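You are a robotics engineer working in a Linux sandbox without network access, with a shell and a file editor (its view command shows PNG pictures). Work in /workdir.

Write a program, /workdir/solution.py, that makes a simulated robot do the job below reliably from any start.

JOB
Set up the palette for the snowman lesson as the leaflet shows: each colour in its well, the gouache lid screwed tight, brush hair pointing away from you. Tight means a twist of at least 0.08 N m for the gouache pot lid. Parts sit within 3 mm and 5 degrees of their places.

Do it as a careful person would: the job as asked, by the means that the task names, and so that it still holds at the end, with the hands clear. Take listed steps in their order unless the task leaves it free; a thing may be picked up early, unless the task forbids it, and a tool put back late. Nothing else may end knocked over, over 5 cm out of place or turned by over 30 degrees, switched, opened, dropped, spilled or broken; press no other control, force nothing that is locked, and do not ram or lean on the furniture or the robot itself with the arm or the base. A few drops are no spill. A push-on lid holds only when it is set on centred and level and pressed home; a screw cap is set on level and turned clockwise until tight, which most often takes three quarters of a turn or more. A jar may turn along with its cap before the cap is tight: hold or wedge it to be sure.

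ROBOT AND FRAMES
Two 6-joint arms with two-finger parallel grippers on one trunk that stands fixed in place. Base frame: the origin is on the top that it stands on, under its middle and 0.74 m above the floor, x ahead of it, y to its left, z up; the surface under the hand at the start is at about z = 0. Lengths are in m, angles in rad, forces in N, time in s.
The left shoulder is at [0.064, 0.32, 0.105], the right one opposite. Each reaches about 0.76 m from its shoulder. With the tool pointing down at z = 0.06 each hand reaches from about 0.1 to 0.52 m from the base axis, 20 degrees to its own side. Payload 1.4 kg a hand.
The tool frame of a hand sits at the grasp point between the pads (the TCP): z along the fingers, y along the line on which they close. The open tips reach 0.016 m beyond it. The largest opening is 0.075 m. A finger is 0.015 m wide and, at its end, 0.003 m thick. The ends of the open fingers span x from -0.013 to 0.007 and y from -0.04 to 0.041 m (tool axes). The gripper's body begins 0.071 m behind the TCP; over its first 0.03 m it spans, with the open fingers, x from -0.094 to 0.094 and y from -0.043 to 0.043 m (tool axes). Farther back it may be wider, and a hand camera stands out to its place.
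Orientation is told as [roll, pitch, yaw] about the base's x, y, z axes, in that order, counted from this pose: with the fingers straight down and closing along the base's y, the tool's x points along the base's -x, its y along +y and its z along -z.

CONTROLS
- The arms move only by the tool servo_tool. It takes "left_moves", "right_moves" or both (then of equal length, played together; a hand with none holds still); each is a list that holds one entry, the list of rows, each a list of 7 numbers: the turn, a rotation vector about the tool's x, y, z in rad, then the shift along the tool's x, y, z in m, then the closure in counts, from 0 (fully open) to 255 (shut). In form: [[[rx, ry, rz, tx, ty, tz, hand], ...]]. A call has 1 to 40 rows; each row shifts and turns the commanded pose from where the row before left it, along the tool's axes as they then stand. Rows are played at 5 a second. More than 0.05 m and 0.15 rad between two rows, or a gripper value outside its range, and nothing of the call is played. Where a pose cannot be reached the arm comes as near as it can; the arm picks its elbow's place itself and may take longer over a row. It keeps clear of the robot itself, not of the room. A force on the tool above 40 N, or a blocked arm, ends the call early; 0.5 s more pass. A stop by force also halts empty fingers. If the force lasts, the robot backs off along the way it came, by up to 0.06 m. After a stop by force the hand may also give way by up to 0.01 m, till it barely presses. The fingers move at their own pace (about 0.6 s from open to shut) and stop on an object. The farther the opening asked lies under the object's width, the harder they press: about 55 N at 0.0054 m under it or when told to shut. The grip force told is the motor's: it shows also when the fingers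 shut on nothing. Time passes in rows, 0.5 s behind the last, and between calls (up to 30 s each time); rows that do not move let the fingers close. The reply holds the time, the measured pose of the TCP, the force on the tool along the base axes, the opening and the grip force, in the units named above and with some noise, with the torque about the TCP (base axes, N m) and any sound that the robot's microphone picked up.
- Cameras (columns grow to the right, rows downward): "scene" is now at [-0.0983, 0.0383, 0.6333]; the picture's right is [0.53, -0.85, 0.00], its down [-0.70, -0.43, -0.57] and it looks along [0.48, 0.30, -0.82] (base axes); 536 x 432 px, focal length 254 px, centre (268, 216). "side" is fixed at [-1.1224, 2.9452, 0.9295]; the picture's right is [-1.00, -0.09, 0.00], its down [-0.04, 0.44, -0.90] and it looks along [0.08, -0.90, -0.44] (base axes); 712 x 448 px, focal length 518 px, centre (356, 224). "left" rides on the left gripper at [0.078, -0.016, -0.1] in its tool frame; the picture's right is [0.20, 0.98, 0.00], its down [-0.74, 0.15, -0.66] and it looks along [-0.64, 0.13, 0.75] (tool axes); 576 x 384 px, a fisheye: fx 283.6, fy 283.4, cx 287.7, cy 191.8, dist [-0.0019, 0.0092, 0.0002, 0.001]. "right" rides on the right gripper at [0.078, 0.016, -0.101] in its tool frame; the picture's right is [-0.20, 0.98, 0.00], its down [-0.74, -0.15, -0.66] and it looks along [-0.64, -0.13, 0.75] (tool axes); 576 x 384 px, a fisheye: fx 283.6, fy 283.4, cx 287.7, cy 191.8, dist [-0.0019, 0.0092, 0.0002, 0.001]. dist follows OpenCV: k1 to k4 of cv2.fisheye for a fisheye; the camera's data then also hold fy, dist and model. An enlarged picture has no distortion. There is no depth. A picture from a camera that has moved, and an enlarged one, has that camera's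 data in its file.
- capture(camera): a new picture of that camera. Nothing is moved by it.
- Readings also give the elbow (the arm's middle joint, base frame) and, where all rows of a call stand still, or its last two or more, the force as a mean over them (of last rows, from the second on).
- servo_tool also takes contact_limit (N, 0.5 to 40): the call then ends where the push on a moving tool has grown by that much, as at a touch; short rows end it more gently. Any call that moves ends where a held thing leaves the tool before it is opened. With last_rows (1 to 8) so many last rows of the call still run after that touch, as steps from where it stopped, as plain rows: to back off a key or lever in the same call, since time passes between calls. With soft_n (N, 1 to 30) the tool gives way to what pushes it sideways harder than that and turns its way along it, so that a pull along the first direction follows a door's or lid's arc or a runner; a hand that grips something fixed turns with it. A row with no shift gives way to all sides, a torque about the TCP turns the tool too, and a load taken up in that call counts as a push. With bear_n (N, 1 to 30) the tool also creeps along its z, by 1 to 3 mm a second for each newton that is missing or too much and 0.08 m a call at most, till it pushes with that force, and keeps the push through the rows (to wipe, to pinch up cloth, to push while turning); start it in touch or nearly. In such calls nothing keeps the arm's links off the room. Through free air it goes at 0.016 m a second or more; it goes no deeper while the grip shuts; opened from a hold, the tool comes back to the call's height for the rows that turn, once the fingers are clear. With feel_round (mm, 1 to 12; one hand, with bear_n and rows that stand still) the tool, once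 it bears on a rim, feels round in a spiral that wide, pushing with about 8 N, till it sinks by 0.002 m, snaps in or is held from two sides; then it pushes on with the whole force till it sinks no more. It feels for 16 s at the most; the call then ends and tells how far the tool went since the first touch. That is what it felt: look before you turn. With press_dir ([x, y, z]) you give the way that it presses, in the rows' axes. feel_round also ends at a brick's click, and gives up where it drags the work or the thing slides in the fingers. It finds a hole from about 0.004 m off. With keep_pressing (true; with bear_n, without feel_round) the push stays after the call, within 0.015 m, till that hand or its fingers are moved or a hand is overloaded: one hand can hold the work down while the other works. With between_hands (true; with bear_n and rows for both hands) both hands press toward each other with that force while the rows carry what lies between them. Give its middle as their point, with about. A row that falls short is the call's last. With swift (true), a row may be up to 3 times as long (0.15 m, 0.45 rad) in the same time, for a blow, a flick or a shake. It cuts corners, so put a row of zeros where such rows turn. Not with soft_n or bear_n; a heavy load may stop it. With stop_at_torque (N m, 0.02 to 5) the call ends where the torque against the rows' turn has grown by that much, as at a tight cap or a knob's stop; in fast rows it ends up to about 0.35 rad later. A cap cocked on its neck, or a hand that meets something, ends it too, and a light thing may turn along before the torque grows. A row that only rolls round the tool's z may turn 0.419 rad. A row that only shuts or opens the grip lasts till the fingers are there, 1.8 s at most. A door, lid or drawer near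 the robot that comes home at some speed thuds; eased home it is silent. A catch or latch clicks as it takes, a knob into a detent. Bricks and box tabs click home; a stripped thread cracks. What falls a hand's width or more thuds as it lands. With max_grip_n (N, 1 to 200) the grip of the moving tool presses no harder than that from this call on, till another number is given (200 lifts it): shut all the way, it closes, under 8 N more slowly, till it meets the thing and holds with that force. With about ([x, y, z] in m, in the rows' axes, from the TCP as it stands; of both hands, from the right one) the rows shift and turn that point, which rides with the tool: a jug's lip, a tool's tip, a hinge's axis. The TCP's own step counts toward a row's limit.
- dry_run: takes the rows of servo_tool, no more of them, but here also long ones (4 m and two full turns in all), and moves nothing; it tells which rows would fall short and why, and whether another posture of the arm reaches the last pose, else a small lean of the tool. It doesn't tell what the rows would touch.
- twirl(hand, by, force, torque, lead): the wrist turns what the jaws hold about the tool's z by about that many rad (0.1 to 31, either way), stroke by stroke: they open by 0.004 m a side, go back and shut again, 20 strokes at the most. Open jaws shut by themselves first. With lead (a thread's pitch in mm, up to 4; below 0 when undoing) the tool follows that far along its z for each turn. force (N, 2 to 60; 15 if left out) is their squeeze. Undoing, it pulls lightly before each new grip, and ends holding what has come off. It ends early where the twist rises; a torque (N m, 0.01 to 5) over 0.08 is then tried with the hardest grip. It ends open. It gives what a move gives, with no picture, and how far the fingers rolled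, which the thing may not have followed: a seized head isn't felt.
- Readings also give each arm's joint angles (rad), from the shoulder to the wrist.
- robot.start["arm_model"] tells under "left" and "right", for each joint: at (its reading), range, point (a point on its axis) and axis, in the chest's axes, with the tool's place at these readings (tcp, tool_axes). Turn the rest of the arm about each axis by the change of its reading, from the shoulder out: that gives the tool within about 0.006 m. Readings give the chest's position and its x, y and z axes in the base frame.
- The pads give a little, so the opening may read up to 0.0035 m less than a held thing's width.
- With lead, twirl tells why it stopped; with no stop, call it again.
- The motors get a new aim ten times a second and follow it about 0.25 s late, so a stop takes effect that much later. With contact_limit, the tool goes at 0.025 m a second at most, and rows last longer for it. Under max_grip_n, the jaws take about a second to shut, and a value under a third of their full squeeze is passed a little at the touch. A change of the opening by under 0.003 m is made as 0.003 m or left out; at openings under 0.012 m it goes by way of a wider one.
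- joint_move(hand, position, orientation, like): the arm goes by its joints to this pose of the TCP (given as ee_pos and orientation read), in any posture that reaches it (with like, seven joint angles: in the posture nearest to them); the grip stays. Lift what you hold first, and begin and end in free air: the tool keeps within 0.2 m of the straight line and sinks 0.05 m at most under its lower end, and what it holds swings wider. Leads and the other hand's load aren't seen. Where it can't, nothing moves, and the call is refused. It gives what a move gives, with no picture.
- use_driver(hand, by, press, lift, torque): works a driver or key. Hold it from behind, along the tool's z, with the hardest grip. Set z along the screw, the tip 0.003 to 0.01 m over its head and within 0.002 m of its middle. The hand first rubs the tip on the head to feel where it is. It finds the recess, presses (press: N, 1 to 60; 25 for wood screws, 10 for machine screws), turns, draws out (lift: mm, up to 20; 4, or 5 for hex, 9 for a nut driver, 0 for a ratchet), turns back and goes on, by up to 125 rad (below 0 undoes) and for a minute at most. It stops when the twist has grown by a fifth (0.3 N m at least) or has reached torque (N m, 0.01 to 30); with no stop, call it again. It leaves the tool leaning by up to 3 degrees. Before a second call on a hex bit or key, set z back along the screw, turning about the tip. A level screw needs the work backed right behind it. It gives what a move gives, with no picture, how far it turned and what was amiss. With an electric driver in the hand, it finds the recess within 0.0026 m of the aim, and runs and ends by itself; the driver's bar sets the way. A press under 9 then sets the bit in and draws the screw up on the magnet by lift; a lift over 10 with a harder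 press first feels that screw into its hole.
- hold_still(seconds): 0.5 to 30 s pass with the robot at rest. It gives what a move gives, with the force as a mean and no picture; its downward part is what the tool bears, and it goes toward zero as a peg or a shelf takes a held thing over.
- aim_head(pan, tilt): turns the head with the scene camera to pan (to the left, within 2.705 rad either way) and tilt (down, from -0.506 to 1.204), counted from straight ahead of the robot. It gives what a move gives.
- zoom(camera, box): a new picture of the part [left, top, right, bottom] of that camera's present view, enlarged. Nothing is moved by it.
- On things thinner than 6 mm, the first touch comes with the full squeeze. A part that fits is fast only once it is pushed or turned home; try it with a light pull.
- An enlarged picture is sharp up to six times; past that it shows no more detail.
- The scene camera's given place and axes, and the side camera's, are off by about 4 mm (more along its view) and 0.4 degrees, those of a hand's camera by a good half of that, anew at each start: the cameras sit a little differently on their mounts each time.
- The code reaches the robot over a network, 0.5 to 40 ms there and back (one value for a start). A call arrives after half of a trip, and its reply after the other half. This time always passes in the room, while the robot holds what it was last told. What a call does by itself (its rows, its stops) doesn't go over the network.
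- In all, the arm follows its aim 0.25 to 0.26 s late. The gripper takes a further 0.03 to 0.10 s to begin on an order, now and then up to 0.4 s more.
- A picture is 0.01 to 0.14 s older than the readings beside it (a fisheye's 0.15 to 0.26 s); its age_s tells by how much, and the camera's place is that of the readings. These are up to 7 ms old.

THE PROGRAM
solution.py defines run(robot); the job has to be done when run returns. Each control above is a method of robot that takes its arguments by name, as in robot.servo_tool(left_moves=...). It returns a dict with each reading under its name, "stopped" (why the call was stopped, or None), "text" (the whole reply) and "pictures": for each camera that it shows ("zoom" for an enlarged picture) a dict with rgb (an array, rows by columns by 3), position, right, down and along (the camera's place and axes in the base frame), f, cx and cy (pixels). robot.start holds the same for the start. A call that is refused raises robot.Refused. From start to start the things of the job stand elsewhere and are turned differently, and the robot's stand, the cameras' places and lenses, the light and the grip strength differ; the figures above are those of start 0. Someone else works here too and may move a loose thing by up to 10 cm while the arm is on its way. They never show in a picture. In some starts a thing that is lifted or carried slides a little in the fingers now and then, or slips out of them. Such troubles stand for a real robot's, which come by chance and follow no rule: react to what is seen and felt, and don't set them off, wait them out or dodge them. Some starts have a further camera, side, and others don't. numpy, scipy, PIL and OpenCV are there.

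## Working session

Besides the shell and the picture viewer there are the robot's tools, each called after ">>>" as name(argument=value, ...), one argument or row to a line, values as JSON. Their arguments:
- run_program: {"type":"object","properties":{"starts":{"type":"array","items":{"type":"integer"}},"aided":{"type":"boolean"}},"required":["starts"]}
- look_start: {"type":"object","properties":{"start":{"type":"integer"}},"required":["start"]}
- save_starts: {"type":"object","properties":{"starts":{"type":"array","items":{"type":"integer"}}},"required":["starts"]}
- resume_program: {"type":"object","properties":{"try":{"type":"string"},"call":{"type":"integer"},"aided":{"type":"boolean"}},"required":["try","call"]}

Start 0 reads:
clock: 0.0
left_ee_pos: [0.0857, 0.6429, 0.1298]
left_orientation: [0.009, 0.007, 0.002]
left_contact_force: [-0.4, -0.2, 0.7]
left_moment: [0.0, 0.01, 0.02]
left_width: 0.075
left_gripper_force: 0.0
left_joint angles: [-1.367, 0.293, 0.0, 1.47, 1.372, 1.58, -1.365]
left_elbow: [0.0801, 0.3938, 0.358]
right_ee_pos: [0.3986, -0.2977, 0.1309]
right_orientation: [0.002, -0.003, -0.002]
right_contact_force: [-0.3, 0.0, -0.2]
right_moment: [-0.01, -0.03, 0.03]
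right_width: 0.075
right_gripper_force: 0.0
right_joint angles: [0.005, 0.433, 0.0, 1.272, 1.433, 1.569, 0.007]
right_elbow: [0.191, -0.299, 0.345]
chest position: [0.0001, 0.0001, 0.1051]
chest axes: [[1.0, 0.0, 0.0], [0.0, 1.0, 0.0], [0.0, 0.0, 1.0]]
head pan, tilt: [0.555, 0.963]
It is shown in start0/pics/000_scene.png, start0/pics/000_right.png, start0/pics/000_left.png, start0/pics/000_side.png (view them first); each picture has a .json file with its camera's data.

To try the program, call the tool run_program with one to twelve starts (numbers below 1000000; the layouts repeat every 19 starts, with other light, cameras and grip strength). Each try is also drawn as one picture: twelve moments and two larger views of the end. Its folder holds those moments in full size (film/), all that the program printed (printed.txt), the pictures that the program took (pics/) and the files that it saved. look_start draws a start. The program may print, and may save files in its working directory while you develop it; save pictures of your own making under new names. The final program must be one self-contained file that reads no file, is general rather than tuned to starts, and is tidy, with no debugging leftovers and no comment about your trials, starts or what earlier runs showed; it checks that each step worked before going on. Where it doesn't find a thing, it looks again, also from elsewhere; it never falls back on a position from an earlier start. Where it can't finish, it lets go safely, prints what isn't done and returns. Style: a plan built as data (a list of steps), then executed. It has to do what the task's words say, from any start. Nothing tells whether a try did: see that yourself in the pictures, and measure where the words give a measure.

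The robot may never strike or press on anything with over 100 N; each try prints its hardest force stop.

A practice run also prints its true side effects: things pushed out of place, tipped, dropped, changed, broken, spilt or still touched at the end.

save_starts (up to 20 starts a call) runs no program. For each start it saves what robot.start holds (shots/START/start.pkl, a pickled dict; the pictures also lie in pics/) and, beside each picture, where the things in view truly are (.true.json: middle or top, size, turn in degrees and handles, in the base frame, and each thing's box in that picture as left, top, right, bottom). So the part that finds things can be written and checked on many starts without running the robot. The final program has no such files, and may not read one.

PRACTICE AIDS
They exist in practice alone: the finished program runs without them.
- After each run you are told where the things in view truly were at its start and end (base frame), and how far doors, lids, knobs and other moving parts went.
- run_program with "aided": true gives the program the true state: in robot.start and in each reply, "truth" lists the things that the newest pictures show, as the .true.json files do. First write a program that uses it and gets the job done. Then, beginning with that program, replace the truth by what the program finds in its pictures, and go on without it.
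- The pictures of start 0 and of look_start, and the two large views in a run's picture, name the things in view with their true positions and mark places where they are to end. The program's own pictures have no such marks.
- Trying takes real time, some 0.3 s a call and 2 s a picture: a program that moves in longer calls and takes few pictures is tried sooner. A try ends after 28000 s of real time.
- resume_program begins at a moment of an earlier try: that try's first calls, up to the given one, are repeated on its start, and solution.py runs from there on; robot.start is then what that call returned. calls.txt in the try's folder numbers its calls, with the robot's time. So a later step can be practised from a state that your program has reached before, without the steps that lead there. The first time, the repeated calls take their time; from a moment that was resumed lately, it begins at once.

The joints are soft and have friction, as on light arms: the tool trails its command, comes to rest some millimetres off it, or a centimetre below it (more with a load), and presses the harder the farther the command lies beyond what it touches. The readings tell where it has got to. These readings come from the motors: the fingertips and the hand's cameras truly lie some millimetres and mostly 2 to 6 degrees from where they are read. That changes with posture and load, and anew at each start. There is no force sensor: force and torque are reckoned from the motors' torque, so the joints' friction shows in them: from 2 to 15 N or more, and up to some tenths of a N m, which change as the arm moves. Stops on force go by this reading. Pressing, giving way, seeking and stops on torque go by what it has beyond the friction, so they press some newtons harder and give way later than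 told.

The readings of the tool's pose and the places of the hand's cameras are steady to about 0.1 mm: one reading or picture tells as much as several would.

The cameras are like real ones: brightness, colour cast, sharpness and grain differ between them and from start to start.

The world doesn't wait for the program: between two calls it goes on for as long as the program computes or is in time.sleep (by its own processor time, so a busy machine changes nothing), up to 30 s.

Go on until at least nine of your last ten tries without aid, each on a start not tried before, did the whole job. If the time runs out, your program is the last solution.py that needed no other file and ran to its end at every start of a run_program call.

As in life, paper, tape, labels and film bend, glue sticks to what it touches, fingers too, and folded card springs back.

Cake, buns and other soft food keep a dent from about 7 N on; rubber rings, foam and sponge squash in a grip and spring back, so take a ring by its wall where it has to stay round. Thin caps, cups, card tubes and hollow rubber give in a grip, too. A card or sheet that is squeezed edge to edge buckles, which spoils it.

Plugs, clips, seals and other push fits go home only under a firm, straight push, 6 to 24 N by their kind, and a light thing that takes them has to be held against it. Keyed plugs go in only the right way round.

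```bash
cd /workdir; ls -laR . | head -100; nproc; free -g; python3 -c "import cv2, scipy, numpy; print(cv2.__version__, scipy.__version__, numpy.__version__)"; for f in start0/pics/*.json; do echo $f; cat $f; echo; done
```

```text
.:
total 16
drwxr-xr-x  4 agent agent 4096 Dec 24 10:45 .
drwxr-xr-x 22 root  root  4096 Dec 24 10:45 ..
drwxr-xr-x  2 agent agent 4096 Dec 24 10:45 pics
drwxr-xr-x  3 agent agent 4096 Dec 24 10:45 start0

./pics:
total 8
drwxr-xr-x 2 agent agent 4096 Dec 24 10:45 .
drwxr-xr-x 4 agent agent 4096 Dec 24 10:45 ..

./start0:
total 12
drwxr-xr-x 3 agent agent 4096 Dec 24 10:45 .
drwxr-xr-x 4 agent agent 4096 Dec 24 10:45 ..
drwxr-xr-x 2 agent agent 4096 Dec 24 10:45 pics

./start0/pics:
total 1468
drwxr-xr-x 2 agent agent   4096 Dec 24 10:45 .
drwxr-xr-x 3 agent agent   4096 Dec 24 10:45 ..
-rw-r--r-- 1 agent agent    273 Jan  1  1970 000_left.json
-rw-r--r-- 1 agent agent 317863 Jan  1  1970 000_left.png
-rw-r--r-- 1 agent agent    273 Jan  1  1970 000_right.json
-rw-r--r-- 1 agent agent 300254 Jan  1  1970 000_right.png
-rw-r--r-- 1 agent agent    199 Jan  1  1970 000_scene.json
-rw-r--r-- 1 agent agent 371019 Jan  1  1970 000_scene.png
-rw-r--r-- 1 agent agent    198 Jan  1  1970 000_side.json
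-rw-r--r-- 1 agent agent 481258 Jan  1  1970 000_side.png
2
               total        used        free      shared  buff/cache   available
Mem:               3           0           3           0           0           3
Swap:              0           0           0
4.12.0 1.16.1 2.3.5
start0/pics/000_left.json
{"position": [0.0087, 0.6261, 0.2313], "right": [-0.2024, 0.9792, 0.0102], "down": [0.7432, 0.1468, 0.6526], "along": [0.6376, 0.1397, -0.7576], "f": 283.6, "cx": 287.7, "cy": 191.8, "fy": 283.4, "dist": [-0.0019, 0.0092, 0.0002, 0.001], "model": "fisheye", "age_s": 0.159}
start0/pics/000_right.json
{"position": [0.3199, -0.282, 0.2311], "right": [0.206, 0.9785, 0.0032], "down": [0.7361, -0.1572, 0.6584], "along": [0.6447, -0.1333, -0.7526], "f": 283.6, "cx": 287.7, "cy": 191.8, "fy": 283.4, "dist": [-0.0019, 0.0092, 0.0002, 0.001], "model": "fisheye", "age_s": 0.199}
start0/pics/000_scene.json
{"position": [-0.0983, 0.0383, 0.6333], "right": [0.5277, -0.8495, 0.0], "down": [-0.6979, -0.4335, -0.5701], "along": [0.4843, 0.3008, -0.8215], "f": 253.8, "cx": 268.0, "cy": 216.0, "age_s": 0.117}
start0/pics/000_side.json
{"position": [-1.1224, 2.9452, 0.9295], "right": [-0.9955, -0.0944, 0.0], "down": [-0.0413, 0.4358, -0.8991], "along": [0.0848, -0.8951, -0.4377], "f": 517.8, "cx": 356.0, "cy": 224.0, "age_s": 0.1}
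```

View /workdir/start0/pics/000_scene.png

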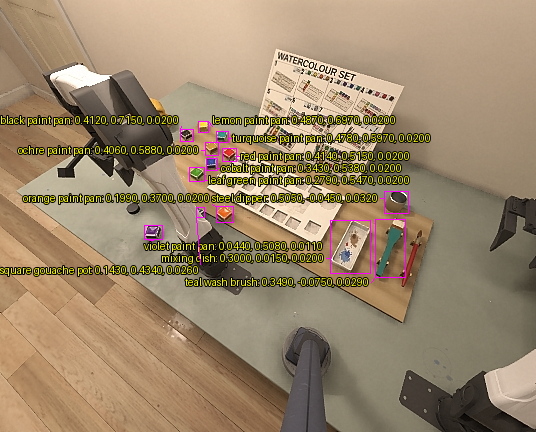

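View /workdir/start0/pics/000_right.png

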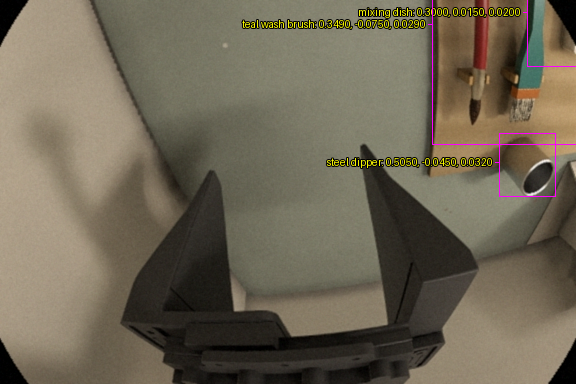

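View /workdir/start0/pics/000_left.png

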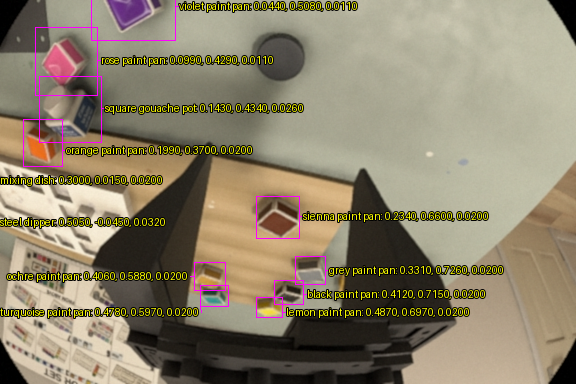

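View /workdir/start0/pics/000_side.png

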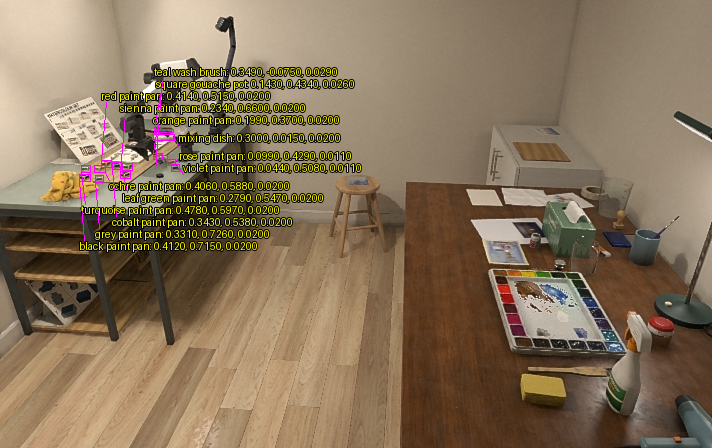

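>>> save_starts(
  starts=[0,1,2,3,4,5,6,7,8,9,10,11,12,13,14,15,16,17,18],
)

```text
shots/0: start.pkl, pics/000_scene.true.json, pics/000_right.true.json, pics/000_left.true.json, pics/000_side.true.json
shots/1: start.pkl, pics/000_scene.true.json, pics/000_right.true.json, pics/000_left.true.json, pics/000_side.true.json
shots/2: start.pkl, pics/000_scene.true.json, pics/000_right.true.json, pics/000_left.true.json, pics/000_side.true.json
shots/3: start.pkl, pics/000_scene.true.json, pics/000_right.true.json, pics/000_left.true.json, pics/000_side.true.json
shots/4: start.pkl, pics/000_scene.true.json, pics/000_right.true.json, pics/000_left.true.json, pics/000_side.true.json
shots/5: start.pkl, pics/000_scene.true.json, pics/000_right.true.json, pics/000_left.true.json, pics/000_side.true.json
shots/6: start.pkl, pics/000_scene.true.json, pics/000_right.true.json, pics/000_left.true.json, pics/000_side.true.json
shots/7: start.pkl, pics/000_scene.true.json, pics/000_right.true.json, pics/000_left.true.json, pics/000_side.true.json
shots/8: start.pkl, pics/000_scene.true.json, pics/000_right.true.json, pics/000_left.true.json, pics/000_side.true.json
shots/9: start.pkl, pics/000_scene.true.json, pics/000_right.true.json, pics/000_left.true.json, pics/000_side.true.json
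shots/10: start.pkl, pics/000_scene.true.json, pics/000_right.true.json, pics/000_left.true.json, pics/000_side.true.json
shots/11: start.pkl, pics/000_scene.true.json, pics/000_right.true.json, pics/000_left.true.json, pics/000_side.true.json
shots/12: start.pkl, pics/000_scene.true.json, pics/000_right.true.json, pics/000_left.true.json, pics/000_side.true.json
shots/13: start.pkl, pics/000_scene.true.json, pics/000_right.true.json, pics/000_left.true.json, pics/000_side.true.json
shots/14: start.pkl, pics/000_scene.true.json, pics/000_right.true.json, pics/000_left.true.json, pics/000_side.true.json
shots/15: start.pkl, pics/000_scene.true.json, pics/000_right.true.json, pics/000_left.true.json, pics/000_side.true.json
shots/16: start.pkl, pics/000_scene.true.json, pics/000_right.true.json, pics/000_left.true.json, pics/000_side.true.json
shots/17: start.pkl, pics/000_scene.true.json, pics/000_right.true.json, pics/000_left.true.json, pics/000_side.true.json
shots/18: start.pkl, pics/000_scene.true.json, pics/000_right.true.json, pics/000_left.true.json, pics/000_side.true.json
```

```bash
cd /workdir; ls -R shots/0; cat shots/0/pics/000_scene.true.json; echo; python3 -c "
import pickle
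d=pickle.load(open('shots/0/start.pkl','rb'))
for k,v in d.items():
    if k=='pictures':
        for c,p in v.items(): print(c,{a:(b.shape if a=='rgb' else b) for a,b in p.items()})
    else: print(k,repr(v))
"
```

```text
shots/0:
pics
start.pkl

shots/0/pics:
000_left.json
000_left.png
000_left.true.json
000_right.json
000_right.png
000_right.true.json
000_scene.json
000_scene.png
000_scene.true.json
000_side.json
000_side.png
000_side.true.json
{"time_s": 0.0, "things": [{"name": "ochre paint pan", "centre": [0.406, 0.588, 0.02], "size": [0.034, 0.034, 0.022], "yaw": 161.0, "tilt": 0, "foot_top_z": [0.009, 0.031], "box": [205, 142, 218, 155]}, {"name": "orange paint pan", "centre": [0.199, 0.37, 0.02], "size": [0.034, 0.034, 0.022], "yaw": -99.0, "tilt": 0, "foot_top_z": [0.009, 0.031], "box": [216, 206, 233, 222]}, {"name": "lemon paint pan", "centre": [0.487, 0.697, 0.02], "size": [0.034, 0.034, 0.022], "yaw": 43.0, "tilt": 0, "foot_top_z": [0.009, 0.031], "box": [198, 121, 208, 132]}, {"name": "leaf green paint pan", "centre": [0.279, 0.547, 0.02], "size": [0.034, 0.034, 0.022], "yaw": -1.0, "tilt": 0, "foot_top_z": [0.009, 0.031], "box": [189, 167, 204, 181]}, {"name": "turquoise paint pan", "centre": [0.478, 0.597, 0.02], "size": [0.034, 0.034, 0.022], "yaw": 114.0, "tilt": 0, "foot_top_z": [0.009, 0.031], "box": [216, 131, 228, 142]}, {"name": "cobalt paint pan", "centre": [0.343, 0.538, 0.02], "size": [0.034, 0.034, 0.022], "yaw": 130.0, "tilt": 0, "foot_top_z": [0.009, 0.031], "box": [206, 158, 217, 170]}, {"name": "violet paint pan", "centre": [0.044, 0.508, 0.011], "size": [0.034, 0.034, 0.022], "yaw": 30.0, "tilt": 0, "foot_top_z": [0.0, 0.022], "box": [144, 225, 162, 239]}, {"name": "grey paint pan", "centre": [0.331, 0.726, 0.02], "size": [0.034, 0.034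, 0.022], "yaw": 119.0, "tilt": 0, "foot_top_z": [0.009, 0.031]}, {"name": "sienna paint pan", "centre": [0.234, 0.66, 0.02], "size": [0.034, 0.034, 0.022], "yaw": -24.0, "tilt": 0, "foot_top_z": [0.009, 0.031]}, {"name": "red paint pan", "centre": [0.414, 0.515, 0.02], "size": [0.034, 0.034, 0.022], "yaw": 81.0, "tilt": 0, "foot_top_z": [0.009, 0.031], "box": [222, 148, 236, 161]}, {"name": "rose paint pan", "centre": [0.099, 0.429, 0.011], "size": [0.034, 0.034, 0.022], "yaw": 43.0, "tilt": 0, "foot_top_z": [0.0, 0.022]}, {"name": "black paint pan", "centre": [0.412, 0.715, 0.02], "size": [0.034, 0.034, 0.022], "yaw": 166.0, "tilt": 0, "foot_top_z": [0.009, 0.031], "box": [180, 129, 193, 141]}, {"name": "mixing dish", "centre": [0.3, 0.015, 0.02], "size": [0.15, 0.056, 0.021], "yaw": 0.0, "tilt": 0, "foot_top_z": [0.009, 0.03], "box": [330, 220, 370, 273]}, {"name": "steel dipper", "centre": [0.505, -0.045, 0.032], "size": [0.05, 0.05, 0.046], "yaw": -94.0, "tilt": 0, "foot_top_z": [0.009, 0.055], "box": [384, 191, 408, 213]}, {"name": "square gouache pot", "centre": [0.143, 0.434, 0.026], "size": [0.036, 0.036, 0.046], "yaw": -79.0, "tilt": 62, "foot_top_z": [-0.001, 0.053], "box": [196, 207, 204, 217]}, {"name": "teal wash brush", "centre": [0.349, -0.075, 0.029], "size": [0.198, 0.03, 0.009], "yaw": 0.0, "tilt": 0, "foot_top_z": [0.025, 0.034], "box": [375, 219, 405, 277]}]}
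stopped None
text 'clock: 0.0\nleft_ee_pos: [0.0857, 0.6429, 0.1298]\nleft_orientation: [0.009, 0.007, 0.002]\nleft_contact_force: [-0.4, -0.2, 0.7]\nleft_moment: [0.0, 0.01, 0.02]\nleft_width: 0.075\nleft_gripper_force: 0.0\nleft_joint angles: [-1.367, 0.293, 0.0, 1.47, 1.372, 1.58, -1.365]\nleft_elbow: [0.0801, 0.3938, 0.358]\nright_ee_pos: [0.3986, -0.2977, 0.1309]\nright_orientation: [0.002, -0.003, -0.002]\nright_contact_force: [-0.3, 0.0, -0.2]\nright_moment: [-0.01, -0.03, 0.03]\nright_width: 0.075\nright_gripper_force: 0.0\nright_joint angles: [0.005, 0.433, 0.0, 1.272, 1.433, 1.569, 0.007]\nright_elbow: [0.191, -0.299, 0.345]\nchest position: [0.0001, 0.0001, 0.1051]\nchest axes: [[1.0, 0.0, 0.0], [0.0, 1.0, 0.0], [0.0, 0.0, 1.0]]\nhead pan, tilt: [0.555, 0.963]'
clock 0.0
left_ee_pos [0.0857, 0.6429, 0.1298]
left_orientation [0.009, 0.007, 0.002]
left_contact_force [-0.4, -0.2, 0.7]
left_moment [0.0, 0.01, 0.02]
left_width 0.075
left_gripper_force 0.0
left_joint angles [-1.367, 0.293, 0.0, 1.47, 1.372, 1.58, -1.365]
left_elbow [0.0801, 0.3938, 0.358]
right_ee_pos [0.3986, -0.2977, 0.1309]
right_orientation [0.002, -0.003, -0.002]
right_contact_force [-0.3, 0.0, -0.2]
right_moment [-0.01, -0.03, 0.03]
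right_width 0.075
right_gripper_force 0.0
right_joint angles [0.005, 0.433, 0.0, 1.272, 1.433, 1.569, 0.007]
right_elbow [0.191, -0.299, 0.345]
chest position [0.0001, 0.0001, 0.1051]
chest axes [[1.0, 0.0, 0.0], [0.0, 1.0, 0.0], [0.0, 0.0, 1.0]]
head pan, tilt [0.555, 0.963]
scene {'position': array([-0.0983,  0.0383,  0.6333]), 'right': array([ 0.5277, -0.8495,  0.    ]), 'down': array([-0.6979, -0.4335, -0.5701]), 'along': array([ 0.4843,  0.3008, -0.8215]), 'f': 253.8, 'cx': 268.0, 'cy': 216.0, 'age_s': 0.117, 'rgb': (432, 536, 3)}
right {'position': array([ 0.3199, -0.282 ,  0.2311]), 'right': array([0.206 , 0.9785, 0.0032]), 'down': array([ 0.7361, -0.1572,  0.6584]), 'along': array([ 0.6447, -0.1333, -0.7526]), 'f': 283.6, 'cx': 287.7, 'cy': 191.8, 'fy': 283.4, 'dist': array([-0.0019,  0.0092,  0.0002,  0.001 ]), 'model': 'fisheye', 'age_s': 0.199, 'rgb': (384, 576, 3)}
left {'position': array([0.0087, 0.6261, 0.2313]), 'right': array([-0.2024,  0.9792,  0.0102]), 'down': array([0.7432, 0.1468, 0.6526]), 'along': array([ 0.6376,  0.1397, -0.7576]), 'f': 283.6, 'cx': 287.7, 'cy': 191.8, 'fy': 283.4, 'dist': array([-0.0019,  0.0092,  0.0002,  0.001 ]), 'model': 'fisheye', 'age_s': 0.159, 'rgb': (384, 576, 3)}
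side {'position': array([-1.1224,  2.9452,  0.9295]), 'right': array([-0.9955, -0.0944,  0.    ]), 'down': array([-0.0413,  0.4358, -0.8991]), 'along': array([ 0.0848, -0.8951, -0.4377]), 'f': 517.8, 'cx': 356.0, 'cy': 224.0, 'age_s': 0.1, 'rgb': (448, 712, 3)}
arm_model {'left': {'at': [-1.36659, 0.29322, 0.0, 1.46939, 1.37148, 1.57865, -1.36502], 'range': [[-2.58309, 3.01942], [-1.53589, 2.05949], [0.0, 0.0], [0.03491, 3.05433], [-1.53589, 1.53589], [0.03491, 3.10669], [-2.05949, 2.05949]], 'point': [[0.06, 0.3, -0.0409], [0.0641, 0.3196, 0.0], [0.0641, 0.3196, 0.0], [0.0796, 0.3943, 0.2528], [0.1306, 0.641, 0.2649], [0.1387, 0.6802, 0.1912], [0.1305, 0.6419, 0.1556]], 'axis': [[0.0, 0.0, -1.0], [-0.9792, 0.2028, 0.0], [0.0, 0.0, 0.0], [-0.9792, 0.2028, 0.0], [-0.9792, 0.2028, 0.0], [0.2028, 0.9792, 0.0073], [0.0062, -0.0088, 0.9999]], 'slides': [False, False, False, False, False, False, False], 'tcp': [0.0857, 0.6429, 0.0249], 'tool_axes': [[-1.0, -0.0017, 0.0062], [-0.0017, 1.0, 0.0088], [-0.0062, 0.0088, -0.9999]]}, 'right': {'at': [0.00489, 0.43319, 0.0, 1.272, 1.43239, 1.56818, 0.00628], 'range': [[-2.58309, 3.01942], [-1.53589, 2.05949], [0.0, 0.0], [0.03491, 3.05433], [-1.53589, 1.53589], [0.03491, 3.10669], [-2.05949, 2.05949]], 'point': [[0.06, -0.3, -0.0409], [0.08, -0.2999, 0.0], [0.08, -0.2999, 0.0], [0.1908, -0.2993, 0.2397], [0.4416, -0.2981, 0.2663], [0.4814, -0.2979, 0.1924], [0.4421, -0.298, 0.157]], 'axis': [[0.0, 0.0, 1.0], [-0.005, 1.0, 0.0], [0.0, 0.0, 0.0], [-0.005, 1.0, 0.0], [-0.005, 1.0, 0.0], [-1.0, -0.005, -0.0039], [0.0039, 0.0026, -1.0]], 'slides': [False, False, False, False, False, False, False], 'tcp': [0.3986, -0.2976, 0.0258], 'tool_axes': [[-1.0, 0.0013, -0.0039], [0.0013, 1.0, 0.0026], [0.0039, 0.0026, -1.0]]}}
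```

```bash
cd /workdir; mkdir -p v; python3 -c "
import pickle,cv2,numpy as np
ims=[]
for s in range(19):
    d=pickle.load(open(f'shots/{s}/start.pkl','rb'))
    im=d['pictures']['scene']['rgb'][:,:,::-1].copy()
    print(s,im.shape,d['left_ee_pos'],d['right_ee_pos'],d.get('head pan, tilt'), d['pictures']['scene']['position'])
    im=cv2.resize(im,(536,432))
    cv2.putText(im,str(s),(5,25),0,1,(0,0,255),2)
    ims.append(im)
ims.append(ims[0]*0)
for k in range(0,20,6):
    a=ims[k:k+6]
    while len(a)<6:a.append(ims[0]*0)
    cv2.imwrite(f'v/m{k//6}.png',np.vstack([np.hstack(a[:3]),np.hstack(a[3:])]))
"
```

```text
0 (432, 536, 3) [0.0857, 0.6429, 0.1298] [0.3986, -0.2977, 0.1309] [0.555, 0.963] [-0.0983  0.0383  0.6333]
1 (432, 536, 3) [0.1438, 0.5578, 0.13] [0.3974, -0.2979, 0.1316] [0.553, 0.956] [-0.0979  0.0384  0.6338]
2 (432, 536, 3) [0.3988, 0.2977, 0.1263] [0.3969, -0.2982, 0.131] [-0.094, 1.054] [-0.0935 -0.0064  0.627 ]
3 (432, 536, 3) [0.3976, 0.2977, 0.1256] [0.3997, -0.2981, 0.1303] [-0.175, 0.946] [-0.0875 -0.0128  0.6347]
4 (432, 536, 3) [0.1872, 0.6265, 0.1219] [0.3978, -0.298, 0.1311] [0.614, 0.956] [-0.1003  0.042   0.6339]
5 (432, 536, 3) [0.3991, 0.2978, 0.1238] [0.3989, -0.2978, 0.1309] [-0.295, 1.072] [-0.0973 -0.019   0.6258]
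6 (432, 536, 3) [0.1867, 0.6261, 0.1086] [0.3989, -0.2978, 0.1312] [0.497, 0.812] [-0.0889  0.0386  0.645 ]
7 (432, 536, 3) [0.1875, 0.6264, 0.1201] [0.3971, -0.2976, 0.1296] [0.368, 1.044] [-0.097   0.0243  0.6277]
8 (432, 536, 3) [0.3985, 0.2978, 0.1312] [0.3987, -0.2978, 0.1308] [-0.208, 1.103] [-0.0979 -0.0131  0.6238]
9 (432, 536, 3) [0.1582, 0.5394, 0.1257] [0.3983, -0.2978, 0.1309] [0.419, 0.881] [-0.0894  0.0315  0.6394]
10 (432, 536, 3) [0.3986, 0.2979, 0.1259] [0.3981, -0.2985, 0.1307] [-0.286, 1.058] [-0.0962 -0.0187  0.6267]
11 (432, 536, 3) [0.3995, 0.2981, 0.1187] [0.3983, -0.2982, 0.1309] [-0.155, 1.131] [-0.0992 -0.0096  0.6221]
12 (432, 536, 3) [0.4001, 0.2977, 0.1151] [0.3978, -0.2982, 0.1299] [-0.419, 1.051] [-0.0988 -0.0273  0.6273]
13 (432, 536, 3) [0.3986, 0.2978, 0.1336] [0.3973, -0.298, 0.13] [-0.447, 1.133] [-0.1047 -0.0265  0.6219]
14 (432, 536, 3) [0.3987, 0.298, 0.1291] [0.3984, -0.2978, 0.1296] [-0.222, 1.1] [-0.0979 -0.0141  0.6241]
15 (432, 536, 3) [0.3977, 0.2981, 0.1315] [0.3983, -0.2982, 0.131] [-0.113, 0.96] [-0.0877 -0.0082  0.6336]
16 (432, 536, 3) [0.3988, 0.2977, 0.1331] [0.397, -0.2981, 0.1314] [-0.325, 1.129] [-0.1016 -0.0197  0.6223]
17 (432, 536, 3) [0.3987, 0.2983, 0.1258] [0.3976, -0.2981, 0.1312] [-0.15, 0.967] [-0.0884 -0.0108  0.633 ]
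18 (432, 536, 3) [0.3997, 0.2977, 0.1136] [0.398, -0.2979, 0.131] [-0.339, 0.967] [-0.0918 -0.024   0.6331]
```

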